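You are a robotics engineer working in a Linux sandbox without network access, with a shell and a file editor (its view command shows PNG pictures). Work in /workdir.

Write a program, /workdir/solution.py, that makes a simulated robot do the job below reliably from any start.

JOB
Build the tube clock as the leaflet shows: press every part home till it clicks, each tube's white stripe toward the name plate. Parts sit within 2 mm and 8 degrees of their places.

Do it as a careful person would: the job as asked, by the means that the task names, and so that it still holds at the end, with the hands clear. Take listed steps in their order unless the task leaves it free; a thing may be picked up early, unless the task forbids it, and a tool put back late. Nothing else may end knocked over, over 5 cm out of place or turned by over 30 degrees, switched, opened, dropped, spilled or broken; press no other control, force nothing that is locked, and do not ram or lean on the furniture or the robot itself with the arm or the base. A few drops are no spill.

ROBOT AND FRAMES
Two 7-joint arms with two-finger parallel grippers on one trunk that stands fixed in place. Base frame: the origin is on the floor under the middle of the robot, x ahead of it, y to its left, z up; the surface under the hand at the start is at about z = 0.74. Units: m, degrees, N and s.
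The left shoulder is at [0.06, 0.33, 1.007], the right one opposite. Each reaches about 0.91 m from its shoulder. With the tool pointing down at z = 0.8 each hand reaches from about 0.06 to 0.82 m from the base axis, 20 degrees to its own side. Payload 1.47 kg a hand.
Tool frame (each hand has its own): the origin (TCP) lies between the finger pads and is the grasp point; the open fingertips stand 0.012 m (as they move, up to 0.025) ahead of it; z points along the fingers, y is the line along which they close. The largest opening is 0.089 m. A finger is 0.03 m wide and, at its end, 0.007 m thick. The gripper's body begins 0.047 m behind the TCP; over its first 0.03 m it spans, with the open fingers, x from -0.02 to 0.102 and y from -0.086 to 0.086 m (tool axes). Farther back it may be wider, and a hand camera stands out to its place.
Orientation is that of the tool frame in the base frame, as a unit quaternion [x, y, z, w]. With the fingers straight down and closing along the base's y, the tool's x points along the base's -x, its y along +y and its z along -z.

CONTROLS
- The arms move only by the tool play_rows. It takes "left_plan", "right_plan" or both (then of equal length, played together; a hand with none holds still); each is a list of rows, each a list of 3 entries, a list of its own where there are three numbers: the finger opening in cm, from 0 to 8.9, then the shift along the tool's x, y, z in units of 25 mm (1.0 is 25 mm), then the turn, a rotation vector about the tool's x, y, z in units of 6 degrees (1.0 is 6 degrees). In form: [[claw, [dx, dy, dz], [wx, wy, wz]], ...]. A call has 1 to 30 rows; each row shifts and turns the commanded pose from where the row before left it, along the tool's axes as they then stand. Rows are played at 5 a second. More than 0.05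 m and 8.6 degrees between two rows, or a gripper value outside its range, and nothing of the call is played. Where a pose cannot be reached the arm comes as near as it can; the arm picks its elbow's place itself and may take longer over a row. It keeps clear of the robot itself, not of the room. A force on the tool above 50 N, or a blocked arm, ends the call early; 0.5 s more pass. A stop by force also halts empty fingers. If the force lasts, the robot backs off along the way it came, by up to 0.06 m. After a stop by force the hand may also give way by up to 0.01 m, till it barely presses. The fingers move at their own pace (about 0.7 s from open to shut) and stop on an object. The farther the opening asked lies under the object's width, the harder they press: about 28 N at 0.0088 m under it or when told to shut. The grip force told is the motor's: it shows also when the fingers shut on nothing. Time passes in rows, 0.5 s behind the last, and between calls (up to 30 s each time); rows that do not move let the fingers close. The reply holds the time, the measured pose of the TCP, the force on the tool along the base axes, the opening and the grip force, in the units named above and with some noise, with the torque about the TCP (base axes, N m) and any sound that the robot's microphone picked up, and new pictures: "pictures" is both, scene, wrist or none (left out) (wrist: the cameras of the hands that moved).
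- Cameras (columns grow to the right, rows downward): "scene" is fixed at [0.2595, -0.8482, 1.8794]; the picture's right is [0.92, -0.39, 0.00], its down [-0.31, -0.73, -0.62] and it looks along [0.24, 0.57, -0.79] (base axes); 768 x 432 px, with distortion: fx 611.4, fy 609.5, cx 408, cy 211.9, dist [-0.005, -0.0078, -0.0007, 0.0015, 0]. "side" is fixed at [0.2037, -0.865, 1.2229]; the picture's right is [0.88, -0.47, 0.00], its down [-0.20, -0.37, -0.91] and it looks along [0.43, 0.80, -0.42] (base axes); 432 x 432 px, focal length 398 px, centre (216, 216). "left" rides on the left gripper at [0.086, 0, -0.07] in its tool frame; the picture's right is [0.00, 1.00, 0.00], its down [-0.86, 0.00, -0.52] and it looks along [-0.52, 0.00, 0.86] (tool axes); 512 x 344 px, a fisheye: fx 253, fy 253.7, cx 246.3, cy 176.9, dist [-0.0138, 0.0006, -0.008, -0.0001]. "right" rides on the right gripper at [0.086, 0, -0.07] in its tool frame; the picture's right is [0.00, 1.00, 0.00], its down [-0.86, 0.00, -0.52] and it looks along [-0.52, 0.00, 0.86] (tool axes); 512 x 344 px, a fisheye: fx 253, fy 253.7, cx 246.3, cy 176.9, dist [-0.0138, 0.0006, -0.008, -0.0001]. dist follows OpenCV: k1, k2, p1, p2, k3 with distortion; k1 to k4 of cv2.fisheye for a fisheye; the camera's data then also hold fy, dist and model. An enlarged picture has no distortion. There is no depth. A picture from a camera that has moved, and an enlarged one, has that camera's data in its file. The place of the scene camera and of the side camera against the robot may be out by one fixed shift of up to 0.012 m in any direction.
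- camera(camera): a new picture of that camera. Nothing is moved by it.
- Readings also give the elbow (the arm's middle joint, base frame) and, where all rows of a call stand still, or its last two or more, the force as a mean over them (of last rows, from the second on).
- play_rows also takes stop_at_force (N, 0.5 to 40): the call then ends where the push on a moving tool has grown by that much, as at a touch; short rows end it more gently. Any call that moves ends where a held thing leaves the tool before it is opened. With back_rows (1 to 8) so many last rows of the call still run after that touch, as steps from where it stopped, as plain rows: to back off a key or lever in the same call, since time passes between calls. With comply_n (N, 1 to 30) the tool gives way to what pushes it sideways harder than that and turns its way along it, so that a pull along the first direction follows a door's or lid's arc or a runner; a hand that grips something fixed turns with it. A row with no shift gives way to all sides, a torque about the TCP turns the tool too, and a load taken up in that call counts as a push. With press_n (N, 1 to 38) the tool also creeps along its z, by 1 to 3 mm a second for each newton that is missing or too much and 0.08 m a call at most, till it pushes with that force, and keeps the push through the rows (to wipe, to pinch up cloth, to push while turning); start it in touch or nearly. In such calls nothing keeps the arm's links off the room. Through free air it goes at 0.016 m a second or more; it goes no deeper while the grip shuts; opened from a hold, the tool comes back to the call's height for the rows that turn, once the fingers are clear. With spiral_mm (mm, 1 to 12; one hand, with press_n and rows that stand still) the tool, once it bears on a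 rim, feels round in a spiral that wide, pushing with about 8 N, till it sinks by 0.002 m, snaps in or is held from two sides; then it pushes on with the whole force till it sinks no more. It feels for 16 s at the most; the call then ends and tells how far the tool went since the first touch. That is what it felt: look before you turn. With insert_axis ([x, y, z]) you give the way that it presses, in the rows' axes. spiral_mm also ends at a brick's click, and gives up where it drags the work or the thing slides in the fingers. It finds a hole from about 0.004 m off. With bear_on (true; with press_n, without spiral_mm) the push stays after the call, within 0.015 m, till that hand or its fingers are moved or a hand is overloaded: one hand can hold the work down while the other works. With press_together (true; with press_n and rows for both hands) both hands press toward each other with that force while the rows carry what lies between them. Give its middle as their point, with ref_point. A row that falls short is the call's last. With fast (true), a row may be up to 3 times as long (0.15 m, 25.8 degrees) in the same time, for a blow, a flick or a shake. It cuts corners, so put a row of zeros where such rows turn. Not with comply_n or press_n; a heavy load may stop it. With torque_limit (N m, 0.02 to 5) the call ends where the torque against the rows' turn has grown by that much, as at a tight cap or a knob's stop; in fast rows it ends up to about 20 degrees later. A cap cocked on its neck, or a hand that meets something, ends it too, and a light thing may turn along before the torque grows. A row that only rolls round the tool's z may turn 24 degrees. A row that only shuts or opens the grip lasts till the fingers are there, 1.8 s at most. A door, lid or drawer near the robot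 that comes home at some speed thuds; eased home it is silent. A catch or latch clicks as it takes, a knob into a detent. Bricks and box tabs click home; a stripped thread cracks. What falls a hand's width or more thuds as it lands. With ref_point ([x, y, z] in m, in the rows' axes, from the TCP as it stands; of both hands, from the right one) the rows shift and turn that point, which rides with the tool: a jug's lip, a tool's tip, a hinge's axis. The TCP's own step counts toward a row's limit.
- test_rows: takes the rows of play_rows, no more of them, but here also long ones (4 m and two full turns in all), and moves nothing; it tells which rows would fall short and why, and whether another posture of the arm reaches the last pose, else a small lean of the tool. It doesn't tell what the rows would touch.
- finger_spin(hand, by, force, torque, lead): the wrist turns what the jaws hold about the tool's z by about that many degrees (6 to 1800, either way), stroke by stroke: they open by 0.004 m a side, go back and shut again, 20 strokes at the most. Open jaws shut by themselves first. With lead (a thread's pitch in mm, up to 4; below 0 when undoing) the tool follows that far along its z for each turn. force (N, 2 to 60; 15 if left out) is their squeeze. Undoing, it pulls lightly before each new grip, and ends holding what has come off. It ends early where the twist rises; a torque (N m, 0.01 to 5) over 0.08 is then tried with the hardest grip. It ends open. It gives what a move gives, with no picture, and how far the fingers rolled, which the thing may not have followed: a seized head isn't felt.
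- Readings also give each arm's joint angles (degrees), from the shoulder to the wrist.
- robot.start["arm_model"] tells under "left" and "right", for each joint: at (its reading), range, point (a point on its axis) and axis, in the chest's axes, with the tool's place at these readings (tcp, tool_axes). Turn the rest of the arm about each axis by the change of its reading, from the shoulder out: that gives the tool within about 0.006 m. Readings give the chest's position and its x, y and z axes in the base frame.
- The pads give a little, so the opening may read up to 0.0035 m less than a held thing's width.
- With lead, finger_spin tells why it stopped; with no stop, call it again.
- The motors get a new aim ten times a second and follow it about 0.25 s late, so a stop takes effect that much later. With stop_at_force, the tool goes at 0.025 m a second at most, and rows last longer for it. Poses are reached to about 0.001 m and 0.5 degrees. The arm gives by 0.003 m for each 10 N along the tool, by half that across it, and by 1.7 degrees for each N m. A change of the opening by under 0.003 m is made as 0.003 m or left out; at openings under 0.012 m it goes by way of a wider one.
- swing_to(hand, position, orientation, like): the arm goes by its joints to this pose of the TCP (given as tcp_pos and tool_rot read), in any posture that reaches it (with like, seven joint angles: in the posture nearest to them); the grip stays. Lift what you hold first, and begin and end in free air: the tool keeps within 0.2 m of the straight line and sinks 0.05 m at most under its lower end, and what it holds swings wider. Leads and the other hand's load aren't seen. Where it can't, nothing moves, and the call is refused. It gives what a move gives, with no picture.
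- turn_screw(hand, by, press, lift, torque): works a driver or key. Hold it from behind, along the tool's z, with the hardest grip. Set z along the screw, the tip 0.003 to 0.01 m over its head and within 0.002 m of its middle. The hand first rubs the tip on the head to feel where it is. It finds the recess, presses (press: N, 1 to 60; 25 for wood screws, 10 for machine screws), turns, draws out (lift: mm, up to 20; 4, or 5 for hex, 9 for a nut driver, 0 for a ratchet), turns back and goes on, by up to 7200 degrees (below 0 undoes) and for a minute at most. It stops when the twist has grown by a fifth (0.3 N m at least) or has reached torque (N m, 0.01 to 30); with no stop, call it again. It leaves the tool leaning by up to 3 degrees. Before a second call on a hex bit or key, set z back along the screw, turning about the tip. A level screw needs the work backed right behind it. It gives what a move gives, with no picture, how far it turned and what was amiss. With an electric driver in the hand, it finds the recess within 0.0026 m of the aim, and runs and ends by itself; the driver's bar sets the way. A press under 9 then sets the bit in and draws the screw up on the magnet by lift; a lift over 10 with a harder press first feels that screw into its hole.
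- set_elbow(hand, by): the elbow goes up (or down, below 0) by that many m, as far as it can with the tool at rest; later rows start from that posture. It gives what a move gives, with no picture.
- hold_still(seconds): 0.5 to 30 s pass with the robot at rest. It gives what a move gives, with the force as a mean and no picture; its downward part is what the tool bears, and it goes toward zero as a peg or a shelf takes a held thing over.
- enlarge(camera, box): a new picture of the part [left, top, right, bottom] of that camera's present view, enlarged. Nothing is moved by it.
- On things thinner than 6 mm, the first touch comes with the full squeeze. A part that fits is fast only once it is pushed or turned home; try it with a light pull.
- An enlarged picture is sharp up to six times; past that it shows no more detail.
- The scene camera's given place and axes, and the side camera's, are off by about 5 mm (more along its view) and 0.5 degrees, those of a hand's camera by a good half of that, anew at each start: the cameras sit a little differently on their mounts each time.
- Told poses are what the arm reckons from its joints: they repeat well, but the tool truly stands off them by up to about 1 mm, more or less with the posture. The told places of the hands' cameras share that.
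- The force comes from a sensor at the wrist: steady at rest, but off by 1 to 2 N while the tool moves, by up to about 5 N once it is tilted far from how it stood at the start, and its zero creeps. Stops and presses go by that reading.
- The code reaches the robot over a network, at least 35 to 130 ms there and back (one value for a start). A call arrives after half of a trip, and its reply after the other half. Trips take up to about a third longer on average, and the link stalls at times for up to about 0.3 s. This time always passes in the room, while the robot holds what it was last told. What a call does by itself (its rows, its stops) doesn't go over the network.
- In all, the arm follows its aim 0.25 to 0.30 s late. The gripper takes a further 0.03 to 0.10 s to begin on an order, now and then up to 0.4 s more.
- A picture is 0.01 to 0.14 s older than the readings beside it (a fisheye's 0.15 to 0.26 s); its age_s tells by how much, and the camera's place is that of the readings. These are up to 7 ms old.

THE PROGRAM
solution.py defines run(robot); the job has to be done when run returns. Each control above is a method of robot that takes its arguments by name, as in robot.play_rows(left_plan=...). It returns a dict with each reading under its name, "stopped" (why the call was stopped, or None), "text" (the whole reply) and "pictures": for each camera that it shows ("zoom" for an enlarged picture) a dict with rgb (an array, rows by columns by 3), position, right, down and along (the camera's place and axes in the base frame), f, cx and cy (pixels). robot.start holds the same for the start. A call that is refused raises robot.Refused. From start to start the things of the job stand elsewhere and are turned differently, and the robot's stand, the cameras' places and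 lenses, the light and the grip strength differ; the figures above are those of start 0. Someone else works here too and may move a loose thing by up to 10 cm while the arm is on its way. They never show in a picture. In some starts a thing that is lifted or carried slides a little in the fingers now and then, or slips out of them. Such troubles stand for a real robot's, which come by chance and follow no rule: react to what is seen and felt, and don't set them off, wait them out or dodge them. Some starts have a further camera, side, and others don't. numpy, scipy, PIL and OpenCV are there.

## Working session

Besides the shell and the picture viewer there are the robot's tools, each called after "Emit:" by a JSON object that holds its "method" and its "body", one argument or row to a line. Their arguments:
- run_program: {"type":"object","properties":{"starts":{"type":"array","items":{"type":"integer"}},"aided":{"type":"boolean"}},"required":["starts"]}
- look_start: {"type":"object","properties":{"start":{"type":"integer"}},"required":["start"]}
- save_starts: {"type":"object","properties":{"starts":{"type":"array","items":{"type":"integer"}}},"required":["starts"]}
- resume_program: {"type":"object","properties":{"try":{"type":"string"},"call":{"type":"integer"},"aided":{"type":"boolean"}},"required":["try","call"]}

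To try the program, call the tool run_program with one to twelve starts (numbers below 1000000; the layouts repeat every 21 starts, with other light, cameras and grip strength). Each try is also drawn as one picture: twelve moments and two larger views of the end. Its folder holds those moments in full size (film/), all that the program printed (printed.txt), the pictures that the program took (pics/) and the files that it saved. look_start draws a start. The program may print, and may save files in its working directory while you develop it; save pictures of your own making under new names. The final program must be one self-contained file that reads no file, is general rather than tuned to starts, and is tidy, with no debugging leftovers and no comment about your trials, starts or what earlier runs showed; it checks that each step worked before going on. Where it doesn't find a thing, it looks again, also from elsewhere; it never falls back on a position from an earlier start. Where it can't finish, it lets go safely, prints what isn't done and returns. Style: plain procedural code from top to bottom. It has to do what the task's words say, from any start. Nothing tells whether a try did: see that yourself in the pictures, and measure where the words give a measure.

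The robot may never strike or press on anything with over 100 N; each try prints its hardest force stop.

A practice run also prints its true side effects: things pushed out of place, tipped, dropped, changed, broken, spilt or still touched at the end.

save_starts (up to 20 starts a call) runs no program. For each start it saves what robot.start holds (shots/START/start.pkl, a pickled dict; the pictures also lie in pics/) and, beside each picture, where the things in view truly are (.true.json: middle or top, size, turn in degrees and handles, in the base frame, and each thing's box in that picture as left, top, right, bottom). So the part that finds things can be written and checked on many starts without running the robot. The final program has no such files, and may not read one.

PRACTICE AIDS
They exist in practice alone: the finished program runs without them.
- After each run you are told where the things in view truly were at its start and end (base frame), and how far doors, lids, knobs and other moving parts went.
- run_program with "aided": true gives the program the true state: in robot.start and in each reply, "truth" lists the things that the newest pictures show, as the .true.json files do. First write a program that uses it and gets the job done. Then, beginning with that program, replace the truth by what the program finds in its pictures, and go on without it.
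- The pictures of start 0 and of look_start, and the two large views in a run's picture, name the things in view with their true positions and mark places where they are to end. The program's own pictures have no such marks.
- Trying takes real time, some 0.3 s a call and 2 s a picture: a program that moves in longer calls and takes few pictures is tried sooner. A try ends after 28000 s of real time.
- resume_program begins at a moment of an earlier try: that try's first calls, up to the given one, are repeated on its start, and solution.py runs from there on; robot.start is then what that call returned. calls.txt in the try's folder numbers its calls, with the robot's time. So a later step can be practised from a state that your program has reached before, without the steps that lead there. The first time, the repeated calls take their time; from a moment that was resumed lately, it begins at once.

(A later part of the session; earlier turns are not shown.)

View /workdir/v/a.png

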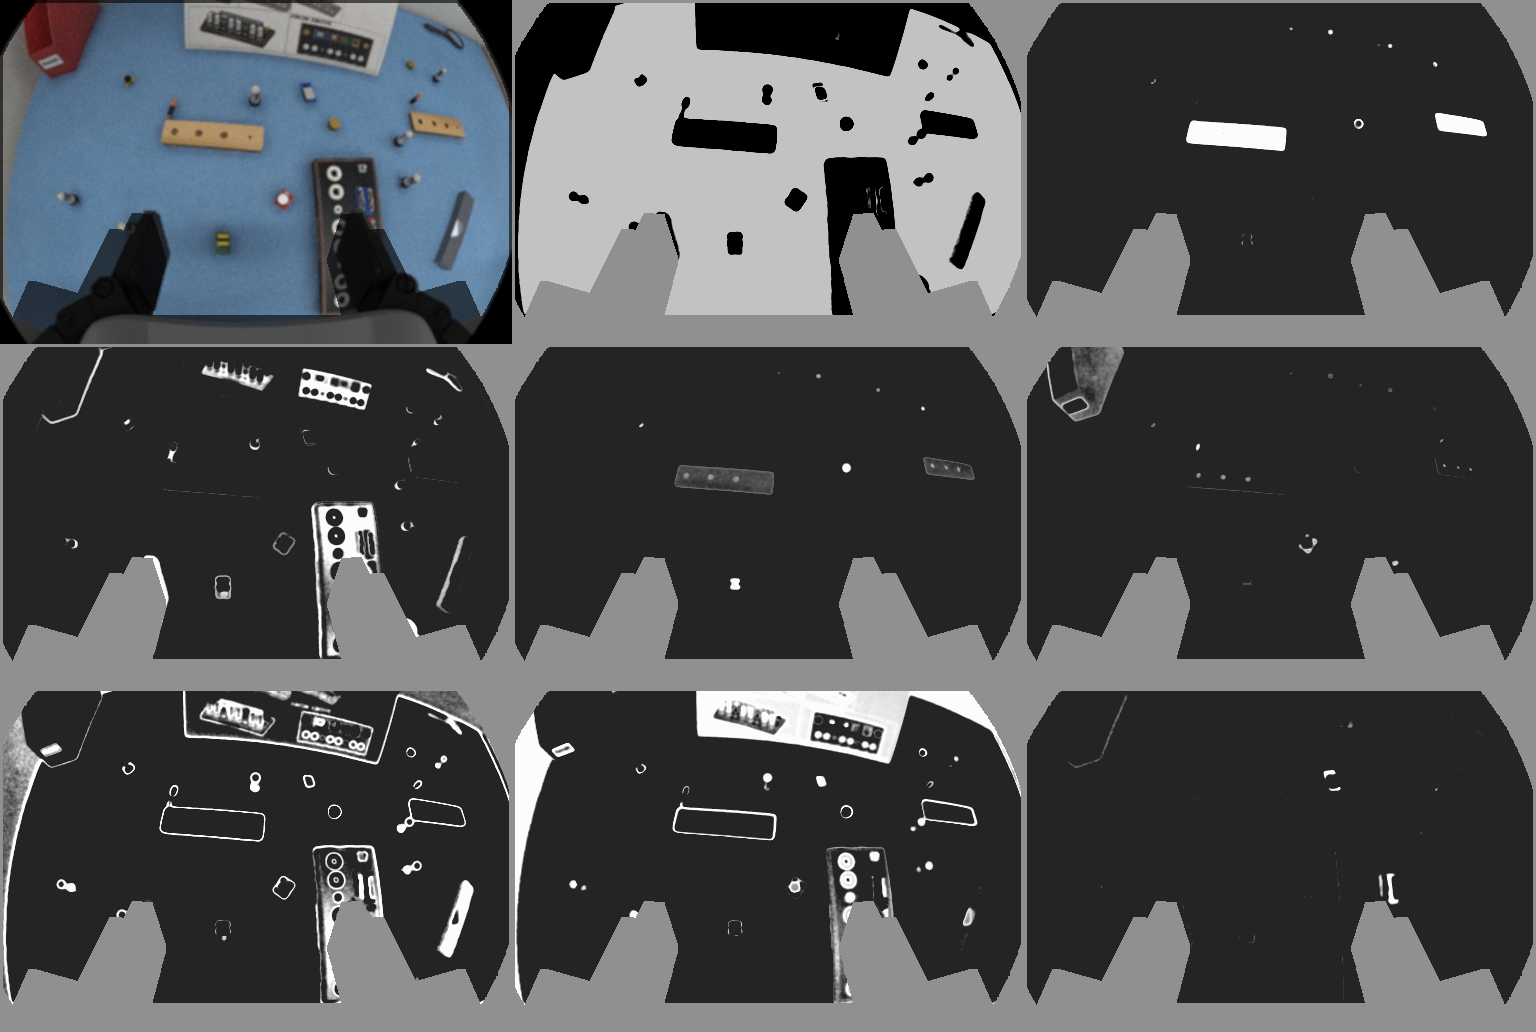

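```bash
cd /workdir; ls; ls src dev; wc -l src/*; cat src/a_geom.py src/b_model.py
```

```text
__pycache__
dev
pics
runs
shots
solution.py
src
start0
v
dev:
col.pkl
col.py
e0.pkl
exp1.py
exp2.py
exp3.py
exp4.py
exp5.py
exp6.py
fits.pkl
kin.py
lib0.py
meas.py
mont.py
mounts.pkl
off.py
p2p.py
pairs.pkl
s1.py
sq.py
t1.py
t2.py
t3.py
t4.py
t5.py
t6.py
t7.py
t8.py
t9.py
v.py

src:
a_geom.py
b_model.py
c_vision.py
d_find.py
e_motion.py
   57 src/a_geom.py
   70 src/b_model.py
  126 src/c_vision.py
  157 src/d_find.py
  142 src/e_motion.py
  552 total
import cv2
import numpy as np
from scipy.ndimage import map_coordinates
from scipy.spatial.transform import Rotation

MM = 0.001
TABLE_Z = 0.74
HANDS = ("left", "right")
X, Y, Z = np.eye(3)


# ---------------------------------------------------------------- poses

def shift(x=0.0, y=0.0, z=0.0):
    """A pose (4 x 4) that only translates."""
    pose = np.eye(4)
    pose[:3, 3] = x, y, z
    return pose


def spin(axis, degrees):
    """A pose that only turns; the axis may carry a length of its own."""
    pose = np.eye(4)
    pose[:3, :3] = cv2.Rodrigues(np.radians(degrees) * np.asarray(axis, float))[0]
    return pose


def inverse(pose):
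    return np.linalg.inv(pose)


def place(pose, points):
    return np.asarray(points) @ pose[:3, :3].T + pose[:3, 3]


def turn_vector(pose):
    """The turn of a pose as a rotation vector in degrees."""
    return np.degrees(Rotation.from_matrix(pose[:3, :3]).as_rotvec())


def heading(vector):
    return np.degrees(np.arctan2(vector[1], vector[0]))


def wrap(degrees):
    return (degrees + 180) % 360 - 180


def tilt_of(pose):
    return np.degrees(np.arccos(np.clip(pose[2, 2], -1, 1)))


def apart(a, b):
    """The level distance between two poses."""
    return np.hypot(*(a[:2, 3] - b[:2, 3]))


# ---------------------------------------------------------------- shapes
# A thing is a list of convex solids (colour, corners, traced), lowest first, given in mm
# from the middle of its foot. The outlines of the traced solids serve for measuring.

def block(colour, x, y, z0, z1, half_x, half_y, traced=False):
    corners = [[x + a * half_x, y + b * half_y, z] for z in {z0, z1} for a in (-1, 1) for b in (-1, 1)]
    return colour, np.array(corners) * MM, traced


def lathe(colour, x, y, profile, traced=False):
    """A round solid from its (height, radius) pairs."""
    angles = np.arange(32) * np.pi / 16
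    corners = [[x + r * np.cos(a), y + r * np.sin(a), z] for z, r in profile for a in angles]
    return colour, np.array(corners) * MM, traced


def board(colour, length):
    return [block("black", 0, -9, 0, 6, length / 2 - 3, 1.3), block("black", 0, 9, 0, 6, length / 2 - 6, 1.3),
            block(colour, 0, 0, 6, 7.6, length / 2, 11.5), block(colour, 0, 0, 7.6, 7.6, length / 2, 11.5, True)]


MODULES = {"timer": (-10, 28, "red"), "logic": (-54, 44, "blue"),
           "buzzer": (66, 20, "yellow"), "power": (30, 36, "green")}
TUBE_XS = (-101, -71, -15, 15, 71, 101)
LAMP_XS = (-43, 43)
KNOB_XS = (-108, 108)

SHAPES = {
    "timer": board("red", 28) + [
        block("silver", 10.5, 2, 7.6, 10.8, 1.2, 3.8), lathe("black", -2, 1.8, [(7.6, 9), (13.6, 9)]),
        lathe("black", -2, 1.8, [(13.6, 8.3), (15.6, 8.3)]), lathe("silver", -2, 1.8, [(15.6, 7.9)], True)],
    "logic": board("blue", 44) + [
        block("black", 13, 1.5, 7.6, 9.6, 5, 4.5), block("silver", -7, 1.6, 7.6, 15.6, 12, 8.5),
        block("silver", -7, 1.6, 15.5, 15.5, 11.6, 8.1, True)],
    "buzzer": board("yellow", 20) + [
        lathe("black", 0, 2, [(7.6, 8), (16.5, 8), (17.3, 7.2)], True), lathe("silver", 0, 2, [(17.3, 1.4)], True)],
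    "power": board("green", 36) + [
        lathe("navy", 10, 2, [(7.6, 4.4), (18.3, 4.4)], True), block("yellow", -6, 1.5, 7.6, 18.1, 8.3, 8.2, True),
        block("black", -6, 1.5, 18.5, 18.5, 2.8, 8.3)],
    "hood": [block("smoke", 0, 0, 0, 26.3, 84.3, 20, True)],
    "knob": [lathe("shade", 0, 0, [(0, 11), (15, 11)]), lathe("brass", 0, 0, [(15, 10.45)], True)],
    "lamp": [lathe("brass", 0, 0, [(0, 2.3), (7, 2.3)]), lathe("black", 0, 0, [(6.8, 5.45), (25.3, 5.45)], True),
             lathe("orange", 0, 0, [(25.3, 4), (38.7, 4), (40.7, 3.46), (42.2, 2), (42.7, 0.5)], True)],
    "tube": [lathe("black", 0, 0, [(0, 6), (7.5, 6)]), lathe("black", 0, 0, [(7.6, 10.9), (16.3, 10.9)], True),
             lathe("glass", 0, 0, [(17, 9.3), (54, 9.3), (59, 5)]), lathe("beige", 0, 0, [(49, 7.6)], True)],
    "plinth": [block("brown", 0, 0, 0, 22, 129.5, 57), block("black", 0, 0, 23.6, 23.6, 124, 51.5)]
    + [block(colour, x, 27, 23.6, 23.6, length / 2 + 1, 14) for x, length, colour in MODULES.values()]
    + [block("white", x, y, 29.8, 29.8, length / 2 - short, 3.06, True)
       for x, length, _ in MODULES.values() for y, short in ((18, 1.28), (36, 4.28))]
    + [lathe("white", x, -26, [(30.2, 12 if x in TUBE_XS else 6)], True) for x in TUBE_XS + LAMP_XS],
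}


def tip_reach(gap):
    """How far the fingertips stand ahead of the TCP at an opening."""
    return np.sqrt(0.055 ** 2 - ((gap - 0.019) / 2) ** 2) - 0.0296


def hand_solids(gap):
    """The gripper in its tool frame: both fingers with their knuckles, then palm, wrist and cameras."""
    half, tip = gap / 2 / MM, tip_reach(gap) / MM
    solids = []
    for side in (-1, 1):
        solids += [block("hand", 0, side * (half + 3.5), tip - 12, tip, 15, 3.5),
                   block("hand", 0, side * (half + 7), tip - 47, tip - 12, 15.5, 7),
                   block("hand", 0, side * (34 + 0.7 * half), -70, tip - 47, 13, 24)]
    return solids + [block("hand", 0, 0, -90, -47, 24, 52), block("hand", 0, 0, -260, -90, 42, 50),
                     block("hand", 88, 0, -100, -60, 18, 15), block("hand", -48, 0, -125, -80, 14, 17)]
```

```bash
cd /workdir; cat src/c_vision.py src/d_find.py
```

```text
# ---------------------------------------------------------------- pictures

def project(picture, points):
    """The pixels at which points of the base frame show."""
    local = place(inverse(picture["pose"]), points)
    x, y, z = local[..., 0], local[..., 1], local[..., 2]
    if picture.get("model") == "fisheye":
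        radius = np.maximum(np.hypot(x, y), 1e-9)
        angle = np.arctan2(radius, z)
        scale = angle * np.polyval(np.r_[picture["dist"][::-1], 1], angle ** 2) / radius
    else:
        scale = 1 / np.maximum(z, 1e-3)
    return np.stack([picture["cx"] + picture["f"] * x * scale,
                     picture["cy"] + picture.get("fy", picture["f"]) * y * scale], -1)


def camera_pose(picture):
    pose = shift(*picture["position"])
    pose[:3, :3] = np.array([picture["right"], picture["down"], picture["along"]]).T
    return pose


def remount(picture, correction):
    """The picture with its camera set right on its mount."""
    mount = picture["mount"] @ correction
    return dict(picture, mount=mount, pose=mount @ inverse(picture["mount"]) @ picture["pose"])


def draw_solids(picture, solids, pose, size):
    """A map of which solid (counted from 1) shows at each pixel."""
    labels = np.zeros(size, np.uint8)
    for number, (_, corners, _) in enumerate(solids, 1):
        hull = cv2.convexHull(project(picture, place(pose, corners)).astype(np.float32))
        cv2.fillConvexPoly(labels, np.round(hull * 16).astype(np.int32), number, shift=4)
    return labels


def outline(picture, corners, pose):
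    """Points along a solid's outline as the camera sees it, with their outward directions."""
    pixels = project(picture, place(pose, corners))
    order = cv2.convexHull(pixels.astype(np.float32), returnPoints=False).ravel()
    ring = np.r_[order, order[0]]
    run = np.r_[0, np.cumsum(np.linalg.norm(np.diff(corners[ring], axis=0), axis=1))]
    steps = np.linspace(0, run[-1], int(np.clip(run[-1] / (2 * MM), 16, 80)), endpoint=False) + 0.3 * MM
    points = np.stack([np.interp(steps, run, corners[ring, k]) for k in range(3)], 1)
    along = np.diff(pixels[ring], axis=0)[np.searchsorted(run, steps).clip(1, len(order)) - 1]
    return points, along[:, ::-1] * [1, -1] / np.maximum(np.linalg.norm(along, axis=1), 1e-9)[:, None]


def sample(image, pixels, order=1):
    """An image's values at pixels; 0 outside it."""
    return map_coordinates(image, [pixels[..., 1], pixels[..., 0]], order=order)


def trace_edges(picture, solids, pose, reach):
    """Find a thing's outlines within reach (m) of where the pose puts them.

    Gives the model's points, the pixels found for them, the outward directions, the pixels
    per metre and the edges' contrast."""
    labels = draw_solids(picture, solids, pose, picture["free"].shape)
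    found = [(np.zeros((0, 3)), np.zeros((0, 2)), np.zeros((0, 2)), np.zeros(0), np.zeros(0))]
    for number, (colour, corners, traced) in enumerate(solids, 1):
        if not traced:
            continue
        points, normals = outline(picture, corners, pose)
        pixels = project(picture, place(pose, points))
        scale = picture["f"] / np.linalg.norm(place(pose, corners.mean(0)) - picture["pose"][:3, 3])
        steps = np.arange(-1, 1.001, 0.5 / max(2.5, round(reach * scale))) * max(2.5, round(reach * scale))
        lines = pixels[:, None] + steps[:, None] * normals[:, None]
        seen = (sample(labels, pixels - 2 * normals, 0) == number) & (sample(labels, pixels + 2 * normals, 0) < number)
        seen &= sample(picture["free"], lines, 0).all(1)
        if not seen.any():
            continue
        points, normals, pixels, lines = points[seen], normals[seen], pixels[seen], lines[seen]
        across = normals[:, None, ::-1] * [1.5, -1.5]
        profiles = np.stack([sum(sample(layer, lines + k * across) for k in (-1, 0, 1)) / 3
                             for layer in picture["layers"]], -1)
        rim = np.stack([sample(layer, pixels - max(3, reach * scale / 2) * normals) for layer in picture["layers"]], -1)
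        unlike = np.linalg.norm(profiles - (255 if colour == "white" else np.median(rim, 0)), axis=-1)
        rise = unlike[:, 2:] - unlike[:, :-2]
        rows, peak = np.arange(len(rise)), rise[:, 1:-1].argmax(1) + 1
        before, top, after = (rise[rows, peak + k] for k in (-1, 0, 1))
        offset = steps[peak + 1] + 0.25 * (before - after) / np.minimum(before - 2 * top + after, -1e-6)
        contrast = top * (top >= before) * (top >= after)
        found.append((points, pixels + offset[:, None] * normals, normals, np.full(len(points), scale), contrast))
    return [np.concatenate(column) for column in zip(*found)]


def nudge(values):
    """A small motion from three shifts (mm) and three turns (degrees)."""
    return shift(*np.asarray(values[:3]) * MM) @ spin(values[3:6], 1)


def fit_pose(pictures, solids, pose, slack, reach=3.0, mount_slack=1e-3):
    """Refine a pose by a thing's outlines.

    slack tells how far it may be off in its own axes (three times mm, three times degrees).
    Gives the pose, the share of the outline that agrees and the correction of the camera."""
    slack = np.r_[np.maximum(slack, 1e-3), np.ones(6) * mount_slack]
    values, share = np.zeros(12), 0.0

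    def corrected(values):
        return pose @ nudge(values[:6] * slack[:6]), [remount(p, nudge(values[6:] * slack[6:])) for p in pictures]

    def misses(values):
        now, views = corrected(values)
        return np.concatenate([((project(view, place(now, points)) - pixels) * normals).sum(1) / scale / MM
                               for view, (points, pixels, normals, scale, _) in zip(views, edges)])

    for step in reach, max(0.6 * reach, 0.8), max(0.3 * reach, 0.8), 0.8, 0.6:
        now, views = corrected(values)
        edges = [trace_edges(view, solids, now, step * MM) for view in views]
        weight = np.clip((np.concatenate([edge[4] for edge in edges]) - 1) / 3, 0, 1)
        if weight.sum() < 8:
            return pose, 0.0, np.eye(4)
        miss = misses(values)
        slopes = np.stack([(misses(values + 0.01 * unit) - miss) / 0.01 for unit in np.eye(12)], 1)
        change = np.zeros(12)
        for width in np.geomspace(step, 0.25 * step, 8):
            trust = weight / (1 + ((miss + slopes @ change) / width) ** 2) ** 2 / (3 * width) ** 2
            change = -np.linalg.solve(slopes.T * trust @ slopes + np.eye(12), slopes.T * trust @ miss + values)
        values = values + change
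        share = np.mean((np.abs(miss + slopes @ change) < 0.35) & (weight > 0.3))
    return corrected(values)[0], share, nudge(values[6:] * slack[6:])


# ---------------------------------------------------------------- finding things

# Red over green, blue over green and brightness, as logarithms against the table: middle and spread.
COLOURS = {
    "table": ((0, 0, 0), (0.035, 0.03, 0.25)), "wood": ((0.5, -0.58, 0.2), (0.05, 0.07, 0.2)),
    "black": ((0.16, -0.1, -0.95), (0.12, 0.1, 0.33)), "brown": ((0.42, -0.26, -0.48), (0.1, 0.09, 0.22)),
    "red": ((1, -0.22, -0.7), (0.33, 0.08, 0.4)), "blue": ((-0.08, 0.27, -0.55), (0.18, 0.13, 0.25)),
    "yellow": ((0.42, -0.95, 0), (0.08, 0.38, 0.3)), "green": ((-0.3, -0.55, -0.42), (0.27, 0.16, 0.22)),
    "brass": ((0.46, -0.9, 0.1), (0.05, 0.14, 0.35)), "shade": ((0.25, -0.45, -0.45), (0.14, 0.2, 0.25)),
    "orange": ((0.8, -0.6, -0.4), (0.15, 0.22, 0.28)), "navy": ((0.13, 0.03, -0.86), (0.1, 0.18, 0.3)),
    "silver": ((0.27, -0.22, 0.45), (0.05, 0.05, 0.4)), "white": ((0.28, -0.24, 0.25), (0.05, 0.05, 0.5)),
    "beige": ((0.28, -0.25, 0.1), (0.05, 0.05, 0.22)), "smoke": ((0.23, -0.14, -0.17), (0.04, 0.04, 0.15)),
    "glass": ((0.14, -0.09, -0.21), (0.09, 0.08, 0.3)),
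}
LAYER = {colour: number for number, colour in enumerate(COLOURS)}

# The colours that give a thing away, each with the height (mm) at which it shows on an upright thing.
KEYS = {"timer": {"red": 8}, "logic": {"blue": 8, "silver": 15}, "buzzer": {"yellow": 8, "black": 16},
        "power": {"green": 8, "yellow": 17}, "hood": {"smoke": 26}, "knob": {"brass": 14},
        "lamp": {"orange": 34, "black": 16}, "tube": {"black": 12, "beige": 50}, "plinth": {"black": 24}}
ROUND = ("knob", "lamp", "tube")

CELL = 2 * MM
GRID = np.stack(np.meshgrid(np.arange(0.25, 1.05, CELL), np.arange(-0.75, 0.8, CELL), [TABLE_Z], indexing="ij"), -1)[:, :, 0]


def cell_of(points):
    """Row and column of points in the maps of the table."""
    cells = np.round((np.asarray(points)[..., :2] - GRID[0, 0, :2]) / CELL).astype(int)
    return tuple(np.moveaxis(cells.clip(0, np.array(GRID.shape[:2]) - 1), -1, 0))


def table_colour(picture):
    rgb = picture["rgb"].reshape(-1, 3).astype(float)
    return np.median(rgb[rgb[:, 2] > 1.25 * rgb[:, 0] + 2], 0)


def weigh_colours(picture, table):
    """Add to a picture how strongly each pixel speaks for each colour."""
    logs = [np.log(layer / np.float32(level) + 0.1) for layer, level in zip(picture["layers"], table)]
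    features = logs[0] - logs[1], logs[2] - logs[1], logs[1]
    density = np.stack([(1 + sum(((feature - m) / s) ** 2 for feature, m, s in zip(features, middle, spread)) / 6) ** -4
                        / float(np.prod(spread)) for middle, spread in COLOURS.values()])
    others = density[1:].mean(0) + 2
    evidence = np.log(density / (0.5 * density[0] + others)).clip(-1.5, 1.5)
    evidence[0] = np.log(density[0] / others).clip(-2, 0.7)
    picture["evidence"] = evidence * picture["free"]
    return picture


def table_map(pictures, colour, height):
    """How strongly the pictures speak for a colour at a height (mm) over each cell of the table."""
    total, weight = 0, 0.3
    for picture in pictures:
        if height not in picture.setdefault("cells", {}):
            picture["cells"][height] = project(picture, GRID + height * MM * Z).astype(np.float32)
        evidence, free = (cv2.remap(layer, picture["cells"][height], None, cv2.INTER_LINEAR)
                          for layer in (picture["evidence"][LAYER[colour]], picture["free"].astype(np.float32)))
        nearness = (0.4 / np.linalg.norm(GRID - picture["pose"][:3, 3], axis=-1)) ** 2
        total, weight = total + nearness * evidence, weight + nearness * free
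    return total / weight


def corners_of(solids, pose):
    return place(pose, np.concatenate([corners for _, corners, _ in solids]))


def middle_of(solids, pose):
    corners = corners_of(solids, np.eye(4))
    return place(pose, (corners.min(0) + corners.max(0)) / 2)


def resting(solids, turn, spot):
    """The pose of a thing that is turned so and rests on the table with its middle over the spot."""
    x, y, _ = spot - middle_of(solids, turn)
    return shift(x, y, TABLE_Z - corners_of(solids, turn)[:, 2].min()) @ turn


def agreement(pictures, solids, pose, shifts):
    """For each shift of the pose, how well the thing's colours and the bare table round it match the pictures."""
    middle, total, weight = middle_of(solids, pose), 0, 1e-9
    layers = np.array([0] + [LAYER[colour] for colour, _, _ in solids])
    for picture in pictures:
        scale = picture["f"] / np.linalg.norm(middle - picture["pose"][:3, 3])
        rim = int(3 * MM * scale + 1.5)
        pixels = project(picture, corners_of(solids, pose))
        corner, size = pixels.min(0).astype(int) - rim, np.ptp(pixels, axis=0).astype(int) + 2 * rim + 2
        labels = draw_solids(dict(picture, cx=picture["cx"] - corner[0], cy=picture["cy"] - corner[1]),
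                             solids, pose, size[::-1])
        rows, columns = np.nonzero(cv2.dilate(labels, np.ones((2 * rim + 1,) * 2, np.uint8)))
        chosen = np.linspace(0, len(rows) - 1, min(len(rows), 250 + 50 * len(solids))).astype(int)
        rows, columns = rows[chosen], columns[chosen]
        moves = np.round(project(picture, middle + shifts) - project(picture, middle)).astype(int) + corner
        at = tuple((moves[:, k, None] + index).clip(0, limit - 1)
                   for k, index, limit in zip((1, 0), (rows, columns), picture["free"].shape))
        labels = labels[rows, columns]
        share = np.where(labels > 0, 1 / max(1, np.sum(labels > 0)), 0.5 / max(1, np.sum(labels == 0)))
        total = total + scale * picture["evidence"][(layers[labels],) + at] @ share
        weight = weight + scale * (0.8 * picture["free"][at] @ share + 0.3)
    return total / weight


def match(pictures, solids, turns, spot, radius):
    """The best score and pose of a thing that rests near a spot in one of the given ways."""
    best = -np.inf, None
    for refine in False, True:
        steps = np.linspace(-radius, radius, 2 * int(min(radius / (1.5 * MM), 8)) + 1)
        shifts = np.stack(np.meshgrid(steps, steps, [0]), -1).reshape(-1, 3)
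        for turn in turns:
            pose = resting(solids, turn, spot)
            scores = agreement(pictures, solids, pose, shifts)
            if scores.max() > best[0]:
                best = scores.max(), shift(*shifts[scores.argmax()]) @ pose
        spot, radius = middle_of(solids, best[1]), max(radius / 5, 2 * MM)
        turn = shift(*-best[1][:3, 3]) @ best[1]
        turns = [spin(Z, yaw) @ turn for yaw in (np.arange(-8, 9, 2) if len(turns) > 1 else [0])]
    return best


def ways_to_rest(kind, upright):
    """The turns in which a thing may be found: upright, or else fallen over."""
    if upright:
        tips = [np.eye(4)]
    elif kind in ROUND:
        tips = [spin(Y, tip) for tip in {"knob": (90, 180), "lamp": (90, 45), "tube": (88,)}[kind]]
    else:
        tips = [spin(X, tip) for tip in (180, 90, -90)]
    return [spin(Z, yaw) @ tip for tip in tips
            for yaw in ([0] if kind in ROUND and abs(tip[2, 2]) > 0.99 else range(0, 360, 15))]


def candidates(pictures, kind, upright, allowed, count):
    """The places at which a kind's colours show best."""
    size = np.sort(np.ptp(corners_of(SHAPES[kind], np.eye(4)), axis=0)[:2])[0]
    blur = (0.25 if upright else 0.5) * size / CELL
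    strength = sum(cv2.GaussianBlur(table_map(pictures, colour, height if upright else 8).clip(-1, 2), (0, 0), blur)
                   for colour, height in KEYS[kind].items())
    strength = np.where(allowed, strength - 0.7 * cv2.GaussianBlur(strength, (0, 0), 5 * blur), -np.inf)
    spots = []
    for _ in range(count):
        spots.append(GRID[np.unravel_index(strength.argmax(), strength.shape)])
        strength[np.linalg.norm(GRID - spots[-1], axis=-1) < max(size, 0.02)] = -np.inf
    return spots


def best_views(pictures, spot):
    """The four nearest pictures that show a spot."""
    seeing = [picture for picture in pictures if sample(picture["free"], project(picture, spot[None]), 0)[0]]
    return sorted(seeing, key=lambda picture: np.linalg.norm(picture["pose"][:3, 3] - spot))[:4]


def search(pictures, kind, upright, allowed, count):
    """The likeliest poses of things of a kind, each with its score, the best first."""
    radius = {"plinth": 0.07, "hood": 0.06}.get(kind, 0.009 if upright else 0.02)
    found = [match(best_views(pictures, spot), SHAPES[kind], ways_to_rest(kind, upright), spot, radius)
             for spot in candidates(pictures, kind, upright, allowed, count) if best_views(pictures, spot)]
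    return sorted(found, key=lambda entry: -entry[0])
```

```bash
cd /workdir; cat src/e_motion.py; cat dev/exp5.py; cat dev/off.py dev/s1.py dev/v.py
```

```text
# ---------------------------------------------------------------- arms

ARMS = {}


def take_readings(reply):
    """Keep the newest readings of both arms."""
    for hand, arm in ARMS.items():
        if hand + "_tcp_pos" in reply:
            arm["tool"] = shift(*reply[hand + "_tcp_pos"])
            arm["tool"][:3, :3] = Rotation.from_quat(reply[hand + "_tool_rot"]).as_matrix()
            arm["gap"] = reply[hand + "_finger_gap"]
            arm["joints"] = np.array(reply[hand + "_joint angles"])
    return reply


def learn_arms(start):
    for hand in HANDS:
        model, chest = start["arm_model"][hand], np.array(start["chest position"])
        rest = shift(*(chest + model["tcp"]))
        rest[:3, :3] = Rotation.from_matrix(np.array(model["tool_axes"]).T).as_matrix()
        axes = np.array(model["axis"])
        ARMS[hand] = {"at": np.array(model["at"]), "range": np.array(model["range"]), "rest": rest,
                      "points": chest + model["point"], "axes": axes / np.linalg.norm(axes, axis=1)[:, None],
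                      "opening": start[hand + "_finger_gap"], "lens": start["pictures"][hand], "fix": np.eye(4)}
    take_readings(start)
    for arm in ARMS.values():
        arm["mount"] = inverse(arm["tool"]) @ camera_pose(arm["lens"])
        arm["aim"] = arm["tool"]


def arm_chain(hand, joints):
    """The tool's pose and each joint's point and axis at these joint angles."""
    arm, moved, points, axes = ARMS[hand], np.eye(4), [], []
    for point, axis, angle in zip(arm["points"], arm["axes"], joints - arm["at"]):
        points.append(place(moved, point))
        axes.append(moved[:3, :3] @ axis)
        link = spin(axis, angle)
        link[:3, 3] = point - link[:3, :3] @ point
        moved = moved @ link
    return moved @ arm["rest"], np.array(points), np.array(axes)


def joints_for(hand, tool):
    """Joint angles of the elbow-up posture for a tool pose, or None if it is out of easy reach."""
    arm = ARMS[hand]
    wrist = place(tool, -0.25 * Z) - arm["points"][0]
    joints = np.array([heading(wrist) * arm["axes"][0, 2], 20, 0, 90, 0, 70, 0])
    now, _, axes = arm_chain(hand, joints)
    joints[6] = heading([now[:3, 0] @ tool[:3, 0], np.cross(now[:3, 0], tool[:3, 0]) @ axes[6]])
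    low, high = arm["range"][:, 0] + 10, arm["range"][:, 1] - 10
    ease = np.array([1, 1, 0.35, 1, 0.6, 1, 1])
    for _ in range(25):
        now, points, axes = arm_chain(hand, joints)
        miss = np.r_[tool[:3, 3] - now[:3, 3], 0.25 * cv2.Rodrigues(tool[:3, :3] @ now[:3, :3].T)[0].ravel()]
        if np.linalg.norm(miss) < 0.3 * MM:
            return joints if np.all((low < joints) & (joints < high)) else None
        jacobian = np.vstack([np.cross(axes, now[:3, 3] - points).T, 0.25 * axes.T]) * ease
        change = np.degrees(jacobian.T @ np.linalg.solve(jacobian @ jacobian.T + 2e-4 * np.eye(6), miss)) * ease
        joints = joints + change * min(1, 25 / np.abs(change).max())
    return None


def play(robot, hand, rows, **options):
    for first in range(0, len(rows), 30):
        reply = take_readings(robot.play_rows(**{hand + "_plan": rows[first:first + 30]}, **options))
        if reply["stopped"]:
            break
    if reply["stopped"] or "press_n" in options:
        ARMS[hand]["aim"] = ARMS[hand]["tool"]
    return reply


def still_rows(hand, count):
    return [[ARMS[hand]["opening"] * 100, [0, 0, 0], [0, 0, 0]]] * count


def move_straight(robot, hand, goal, pace=0.03, **options):
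    """Move the tool along a line, by pace (m) a row."""
    step = inverse(ARMS[hand]["aim"]) @ goal
    ARMS[hand]["aim"] = goal
    turn = turn_vector(step)
    count = int(max(np.linalg.norm(step[:3, 3]) / pace, np.linalg.norm(turn) / 8)) + 1
    rows = [[ARMS[hand]["opening"] * 100, (place(spin(turn, -k / count), step[:3, 3]) / count / 0.025).tolist(),
             (turn / count / 6).tolist()] for k in range(count)]
    return play(robot, hand, rows, **options)


def set_opening(robot, hand, opening):
    ARMS[hand]["opening"] = float(np.clip(opening, 0, 0.089))
    return play(robot, hand, still_rows(hand, 2))


def swing(robot, hand, goal):
    joints = joints_for(hand, goal)
    if joints is None:
        raise Setback("a pose is out of reach")
    take_readings(robot.swing_to(hand=hand, position=goal[:3, 3].tolist(), like=joints.tolist(),
                                 orientation=Rotation.from_matrix(goal[:3, :3]).as_quat().tolist()))
    ARMS[hand]["aim"] = goal


def tool_down(yaw, lean=0.0):
    """The tool pointing down with its camera toward yaw, leaning so that the camera rises."""
    return spin(Z, yaw) @ spin(Y, -lean) @ spin(X, 180)


def raised(pose, height):
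    return shift(z=height) @ pose


class Setback(Exception):
    """A step did not work and has to be tried afresh."""


def prepare(hand, picture):
    """Add to a hand camera's picture its pose, its smoothed layers and where the fingers hide nothing."""
    arm = ARMS[hand]
    picture = remount(dict(picture, pose=camera_pose(picture), mount=arm["tool"] @ arm["mount"]), arm["fix"])
    fingers = draw_solids(picture, hand_solids(arm["gap"])[:6], arm["tool"], picture["rgb"].shape[:2])
    picture["free"] = cv2.erode((fingers == 0).astype(np.uint8), np.ones((7, 7), np.uint8))
    picture["layers"] = cv2.split(cv2.GaussianBlur(picture["rgb"].astype(np.float32), (0, 0), 0.8))
    return picture


def close_up(robot, hand, points, margin=0.012):
    """An enlarged picture around points of the base frame."""
    arm = ARMS[hand]
    lens = dict(arm["lens"], pose=arm["tool"] @ arm["mount"])
    pixels = project(lens, points)
    distance = np.linalg.norm(np.mean(points, 0) - lens["pose"][:3, 3])
    size = np.array(lens["rgb"].shape[1::-1])
    half = np.clip(np.ptp(pixels, axis=0).max() / 2 + margin * lens["f"] / distance, 43, 140)
    middle = np.clip((pixels.min(0) + pixels.max(0)) / 2, half, size - half)
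    box = np.r_[middle - half, middle + half].astype(int).tolist()
    return prepare(hand, robot.enlarge(camera=hand, box=box)["pictures"]["zoom"])


def corners_of(kind, pose):
    return place(pose, np.concatenate([corners for _, corners, _ in SHAPES[kind]]))


import pickle
np.set_printoptions(precision=2,suppress=True,linewidth=160)
KIND={'clock plinth':'plinth','logic module':'logic','timer module':'timer','power module':'power','buzzer module':'buzzer','smoked hood':'hood','brass knob':'knob','dot lamp':'lamp','glow tube':'tube'}
def tpose(t): return shift(t['centre'][0],t['centre'][1],TABLE_Z)@spin(Z,t['yaw'])
N=[0]
def keep(name,z,**kw):
    N[0]+=1; pickle.dump(dict({k:v for k,v in z.items() if k!='layers'},**kw),open('%03d_%s.pkl'%(N[0],name),'wb'))
def six(T): return np.r_[T[:3,3]*1000,turn_vector(T)]
GR={'timer':((-2,1.9),18,8.8),'logic':((-7,1.6),17,8.8),'buzzer':((0,2),16,8.8),'power':((-6,1.5),17,8.8),'hood':((0,0),40,10),'knob':((0,0),22,2.5),'lamp':((0,0),11,9.5),'tube':((0,0),19,30)}
def run(robot):
    learn_arms(robot.start)
    T={}
    def add(r):
        for t in r.get('truth',[]): T[t['name'],tuple(t['centre'])]=t
    add(robot.start)
    park=lambda h: swing(robot,h,shift(0.28,0.5 if h=='left' else -0.5,1.03)@tool_down(35 if h=='left' else -35))
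    park('right')
    PL={}
    for h,s in (('left',1),('right',-1)):
        swing(robot,h,shift(0.5,0.3*s,1.05)@tool_down(0,40)); add(robot.camera(camera=h))
        P=tpose([t for t in T.values() if 'plinth' in t['name']][0])
        az=heading(P[:3,3]-ARMS[h]['points'][0]); pics=[]
        for roll,dx in ((-120,0.03),(0,-0.03),(120,0.0)):
            swing(robot,h,shift(*place(P,[dx,0,0.15+dx]))@tool_down(az+roll)); robot.hold_still(seconds=0.5)
            pics.append(close_up(robot,h,corners_of('plinth',P),0)); keep('cal',pics[-1])
        rings=[(c,v,tr and len(v)>4) for c,v,tr in SHAPES['plinth']]
        p,s_,m=fit_pose(pics,rings,P,[5,5,0,0,0,3],6,[2,2,3,.4,.4,.4])
        p,s_,m2=fit_pose([remount(z,m) for z in pics],SHAPES['plinth'],p,[5,5,0,0,0,3],1,[2,2,3,.4,.4,.4])
        ARMS[h]['fix']=m@m2; PL[h]=p
        park(h)
    things=[(KIND[t['name']],tpose(t)) for t in T.values()]
    seats=[(k,shift(x*MM,0.027,0.0236)) for k,(x,_,_) in MODULES.items()]+[('hood',shift(0,0.027,0.0236))]+[('knob',shift(x*MM,.027,.030)) for x in KNOB_XS]+[('lamp',shift(x*MM,-.026,.0245)) for x in LAMP_XS]+[('tube',shift(x*MM,-.026,.024)) for x in TUBE_XS[:3]]
    last=None; done=[]; seats=seats[:10]; rng=np.random.default_rng(1)
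    for kind,seat in seats:
        (gx,gy),w,fl=GR[kind]; plan=None
        for i,(k,P) in enumerate(things):
            if k!=kind or plan: continue
            for h in sorted(HANDS,key=lambda h:np.linalg.norm(P[:3,3]-ARMS[h]['points'][0])):
                for phi in (0,180):
                    G=shift(gx*MM,gy*MM,fl*MM+tip_reach(w*MM))@tool_down(phi)
                    if not plan and all(joints_for(h,x) is not None for x in (P@G,raised(P@G,0.12),PL[h]@seat@G,raised(PL[h]@seat@G,0.085)@shift(-0.04,0,0))): plan=i,h,P,G
        if not plan: print('no plan',kind); continue
        i,h,P,G=plan; things.pop(i); arm=ARMS[h]
        if last and last!=h: park(last)
        last=h
        swing(robot,h,raised(P@G,0.12)); move_straight(robot,h,raised(P@G,0.07)); set_opening(robot,h,w*MM+0.014)
        z=close_up(robot,h,corners_of(kind,P)); rnd=kind in('knob','lamp','tube')
        P2,s,_=fit_pose([z],SHAPES[kind],P,[4,4,0,0,0,0 if rnd else 3],3); keep('hov_'+kind,z,P=P2)
        P=P2; log='%s %s %.1f'%(kind,h[0],s)
        move_straight(robot,h,raised(P@G,0.02)); r=move_straight(robot,h,P@G,0.01,stop_at_force=4)
        r=set_opening(robot,h,0); log+=' grip %.0f'%r[h+'_grip_force']
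        H=inverse(arm['tool'])@P; H=shift(y=-place(H,[gx*MM,gy*MM,0.012])[1])@H
        r=move_straight(robot,h,raised(arm['tool'],0.12),0.02)
        if abs(arm['gap']-w*MM)>0.003:
            print(log,'LOST',arm['gap']); continue
        goal=PL[h]@seat@G
        def wig(r,yaw):
            a=np.arange(13)*2*np.pi/8; rad=r*np.r_[0,0.6,[1]*9,0.6,0]; p=np.stack([rad*np.cos(a),rad*np.sin(a),0*a],1)
            y=yaw*np.sin(np.arange(13)*np.pi/3)
            return [[0,(d/25).tolist(),[0,0,float(w/6)]] for d,w in zip(np.diff(p,axis=0),np.diff(y))]
        if rnd: H=inverse(G)@shift(*(G@H)[:3,3])
        heard=None
        for attempt in range(4):
            swing(robot,h,raised(goal,0.085)@shift(-0.04,0,0)); robot.hold_still(seconds=0.5)
            S=PL[h]@seat
            z=close_up(robot,h,corners_of(kind,arm['tool']@H),0.006); keep('held_'+kind,z,P=arm['tool']@H)
            z=close_up(robot,h,place(S,[[-.06,-.06,0],[.06,.06,0],[-.06,.06,0],[.06,-.06,0]]),0)
            solids=SHAPES['plinth']+[(c,place(s_,v),False) for k,s_ in done for c,v,_ in SHAPES[k]]+[(c,place(inverse(PL[h])@arm['tool']@H,v),False) for c,v,_ in SHAPES[kind]]
            p,s,_=fit_pose([z],solids,PL[h],[2,2,0,0,0,1],2.5); keep('seat_'+kind,z,P=p)
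            log+=' | pl %.1f %.1f'%(apart(p,PL[h])*1000,s); PL[h]=p; S=p@seat
            goal=S@inverse(H)
            err=lambda: six(inverse(S)@arm['tool']@H)
            up=0.015 if kind=='knob' else 0.010
            move_straight(robot,h,raised(goal,0.04)); move_straight(robot,h,raised(goal,up),0.01)
            for F in (8,14,20,26):
                r=play(robot,h,still_rows(h,6),press_n=F,comply_n=2,bear_on=True); heard=r.get('heard'); log+=' %d:%.1f'%(F,err()[2])
                if heard or r['stopped']: break
                if err()[2]>2.5:
                    r=play(robot,h,wig(0.5+0.06*F,0 if rnd else 0.6),press_n=F,bear_on=True); heard=r.get('heard'); log+='/%.1f'%err()[2]
                    if heard or r['stopped']: break
            log+=' %s xy %s'%(heard or r['stopped'],np.round(err()[:2],1))
            r=play(robot,h,still_rows(h,8),press_n=2,comply_n=1); log+=' ease %.1f F%.0f'%(err()[2],np.linalg.norm(r[h+'_ft_force']))
            z=close_up(robot,h,corners_of(kind,arm['tool']@H),0.006); keep('pressed_'+kind,z,P=arm['tool']@H,S=S,heard=heard)
            if heard or err()[2]<2.5: break
            move_straight(robot,h,raised(arm['tool'],0.04),0.01)
        print(log)
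        set_opening(robot,h,w*MM+0.008)
        move_straight(robot,h,raised(arm['tool'],0.07))
        z=close_up(robot,h,corners_of(kind,S)); P2,s,_=fit_pose([z],SHAPES[kind],S,[.2,.2,3,0,0,0 if rnd else 1],2); keep('done_'+kind,z,P=P2)
        move_straight(robot,h,raised(arm['tool'],0.04))
        done.append((kind,seat))
    park(last)
import glob,pickle,sys,time
for f in ('a_geom','b_model','c_vision'): exec(open(f'/workdir/src/{f}.py').read())
np.set_printoptions(precision=2,suppress=True,linewidth=160)
def L(f): return pickle.load(open(f,'rb'))
KIND={'clock plinth':'plinth','logic module':'logic','timer module':'timer','power module':'power','buzzer module':'buzzer','smoked hood':'hood','brass knob':'knob','dot lamp':'lamp','glow tube':'tube'}
def tpose(t): return shift(t['centre'][0],t['centre'][1],TABLE_Z)@spin(Z,t['yaw'])
def prep(z,mount=np.eye(4)):
    z=dict(z,pose=camera_pose(z)@mount); z['mount']=z['pose']
    z['layers']=cv2.split(cv2.GaussianBlur(z['rgb'].astype(np.float32),(0,0),0.8))
    z['free']=np.ones(z['rgb'].shape[:2],np.uint8)
    return z
def show(z,solids,pose,half=None,size=400,text='',found=True):
    c=project(z,place(pose,np.concatenate([s[1] for s in solids])))
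    m=(c.min(0)+c.max(0))/2; half=half or (c.max(0)-c.min(0)).max()*0.6+5
    k=size/2/half
    A=np.array([[k,0,size/2-k*m[0]],[0,k,size/2-k*m[1]]])
    im=cv2.warpAffine(z['rgb'],A,(size,size),flags=cv2.INTER_CUBIC)
    im=np.clip(im*(200/np.percentile(im,97)),0,255).astype(np.uint8)[...,::-1].copy()
    for i,(_,V,tr) in enumerate(solids):
        P,n=outline(z,V,pose); uv=project(z,place(pose,P))
        lab=draw_solids(z,solids,pose,z['free'].shape)
        for u in uv[sample(lab,uv-1.5*n,0)==i+1]@A[:,:2].T+A[:,2]: cv2.circle(im,tuple(np.round(u*16).astype(int)),16,(0,255,0) if tr else (255,0,255),-1,cv2.LINE_AA,4)
    cv2.putText(im,text,(3,14),0,0.45,(0,255,255),1)
    return im
def sheet(ims,cols,out):
    H,W=ims[0].shape[:2]; rows=(len(ims)+cols-1)//cols
    M=np.zeros((rows*H,cols*W,3),np.uint8)
    for k,i in enumerate(ims): M[k//cols*H:k//cols*H+H,k%cols*W:k%cols*W+W]=i
    cv2.imwrite('/workdir/v/'+out+'.png',M)
exec(open('/workdir/dev/off.py').read()); exec(open('/workdir/src/d_find.py').read())
MOUNT=np.eye(4); MOUNT[:3,:3]=np.array([[0,1,0],[-0.857,0,-0.515],[-0.515,0,0.857]]).T; MOUNT[:3,3]=0.086,0,-0.07
def views(d):
    out=[]
    for f in sorted(glob.glob(d+'/sv_*.pkl')):
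        z=prep(L(f)); tool=z['pose']@inverse(MOUNT)
        free=draw_solids(z,hand_solids(0.0887)[:7],tool,z['free'].shape)==0
        free&=z['rgb'].max(-1)>3; 
        z['free']=cv2.erode(free.astype(np.uint8),np.ones((7,7),np.uint8),borderValue=0)
        out.append(weigh_colours(z,table_colour(z)))
    return out
if __name__=='__main__':
  V=views('runs/010_start36'); z=V[3]; print([table_colour(v) for v in V])
  ims=[z['rgb'][...,::-1]*(0.4+0.6*z['free'][...,None])]+[np.dstack([(z['evidence'][LAYER[c]]+2)*72]*3) for c in ('table','wood','black','brass','orange','smoke','beige','blue')]
  sheet([i.astype(np.uint8) for i in ims],3,'a')
exec(open('/workdir/dev/off.py').read())
cols=int(sys.argv[1]); S=int(sys.argv[2]); ims=[]
for g in sys.argv[3:]:
  for f in sorted(glob.glob(g)):
    z=L(f)
    im=z['rgb'].astype(float); im=np.clip((im/np.percentile(im,99))**0.7*255,0,255).astype(np.uint8)
    im=cv2.resize(im[...,::-1],(S,S),interpolation=cv2.INTER_CUBIC); cv2.putText(im,f[5:-4],(3,14),0,0.5,(0,255,255),1); ims.append(im)
sheet(ims,cols,'a')
```

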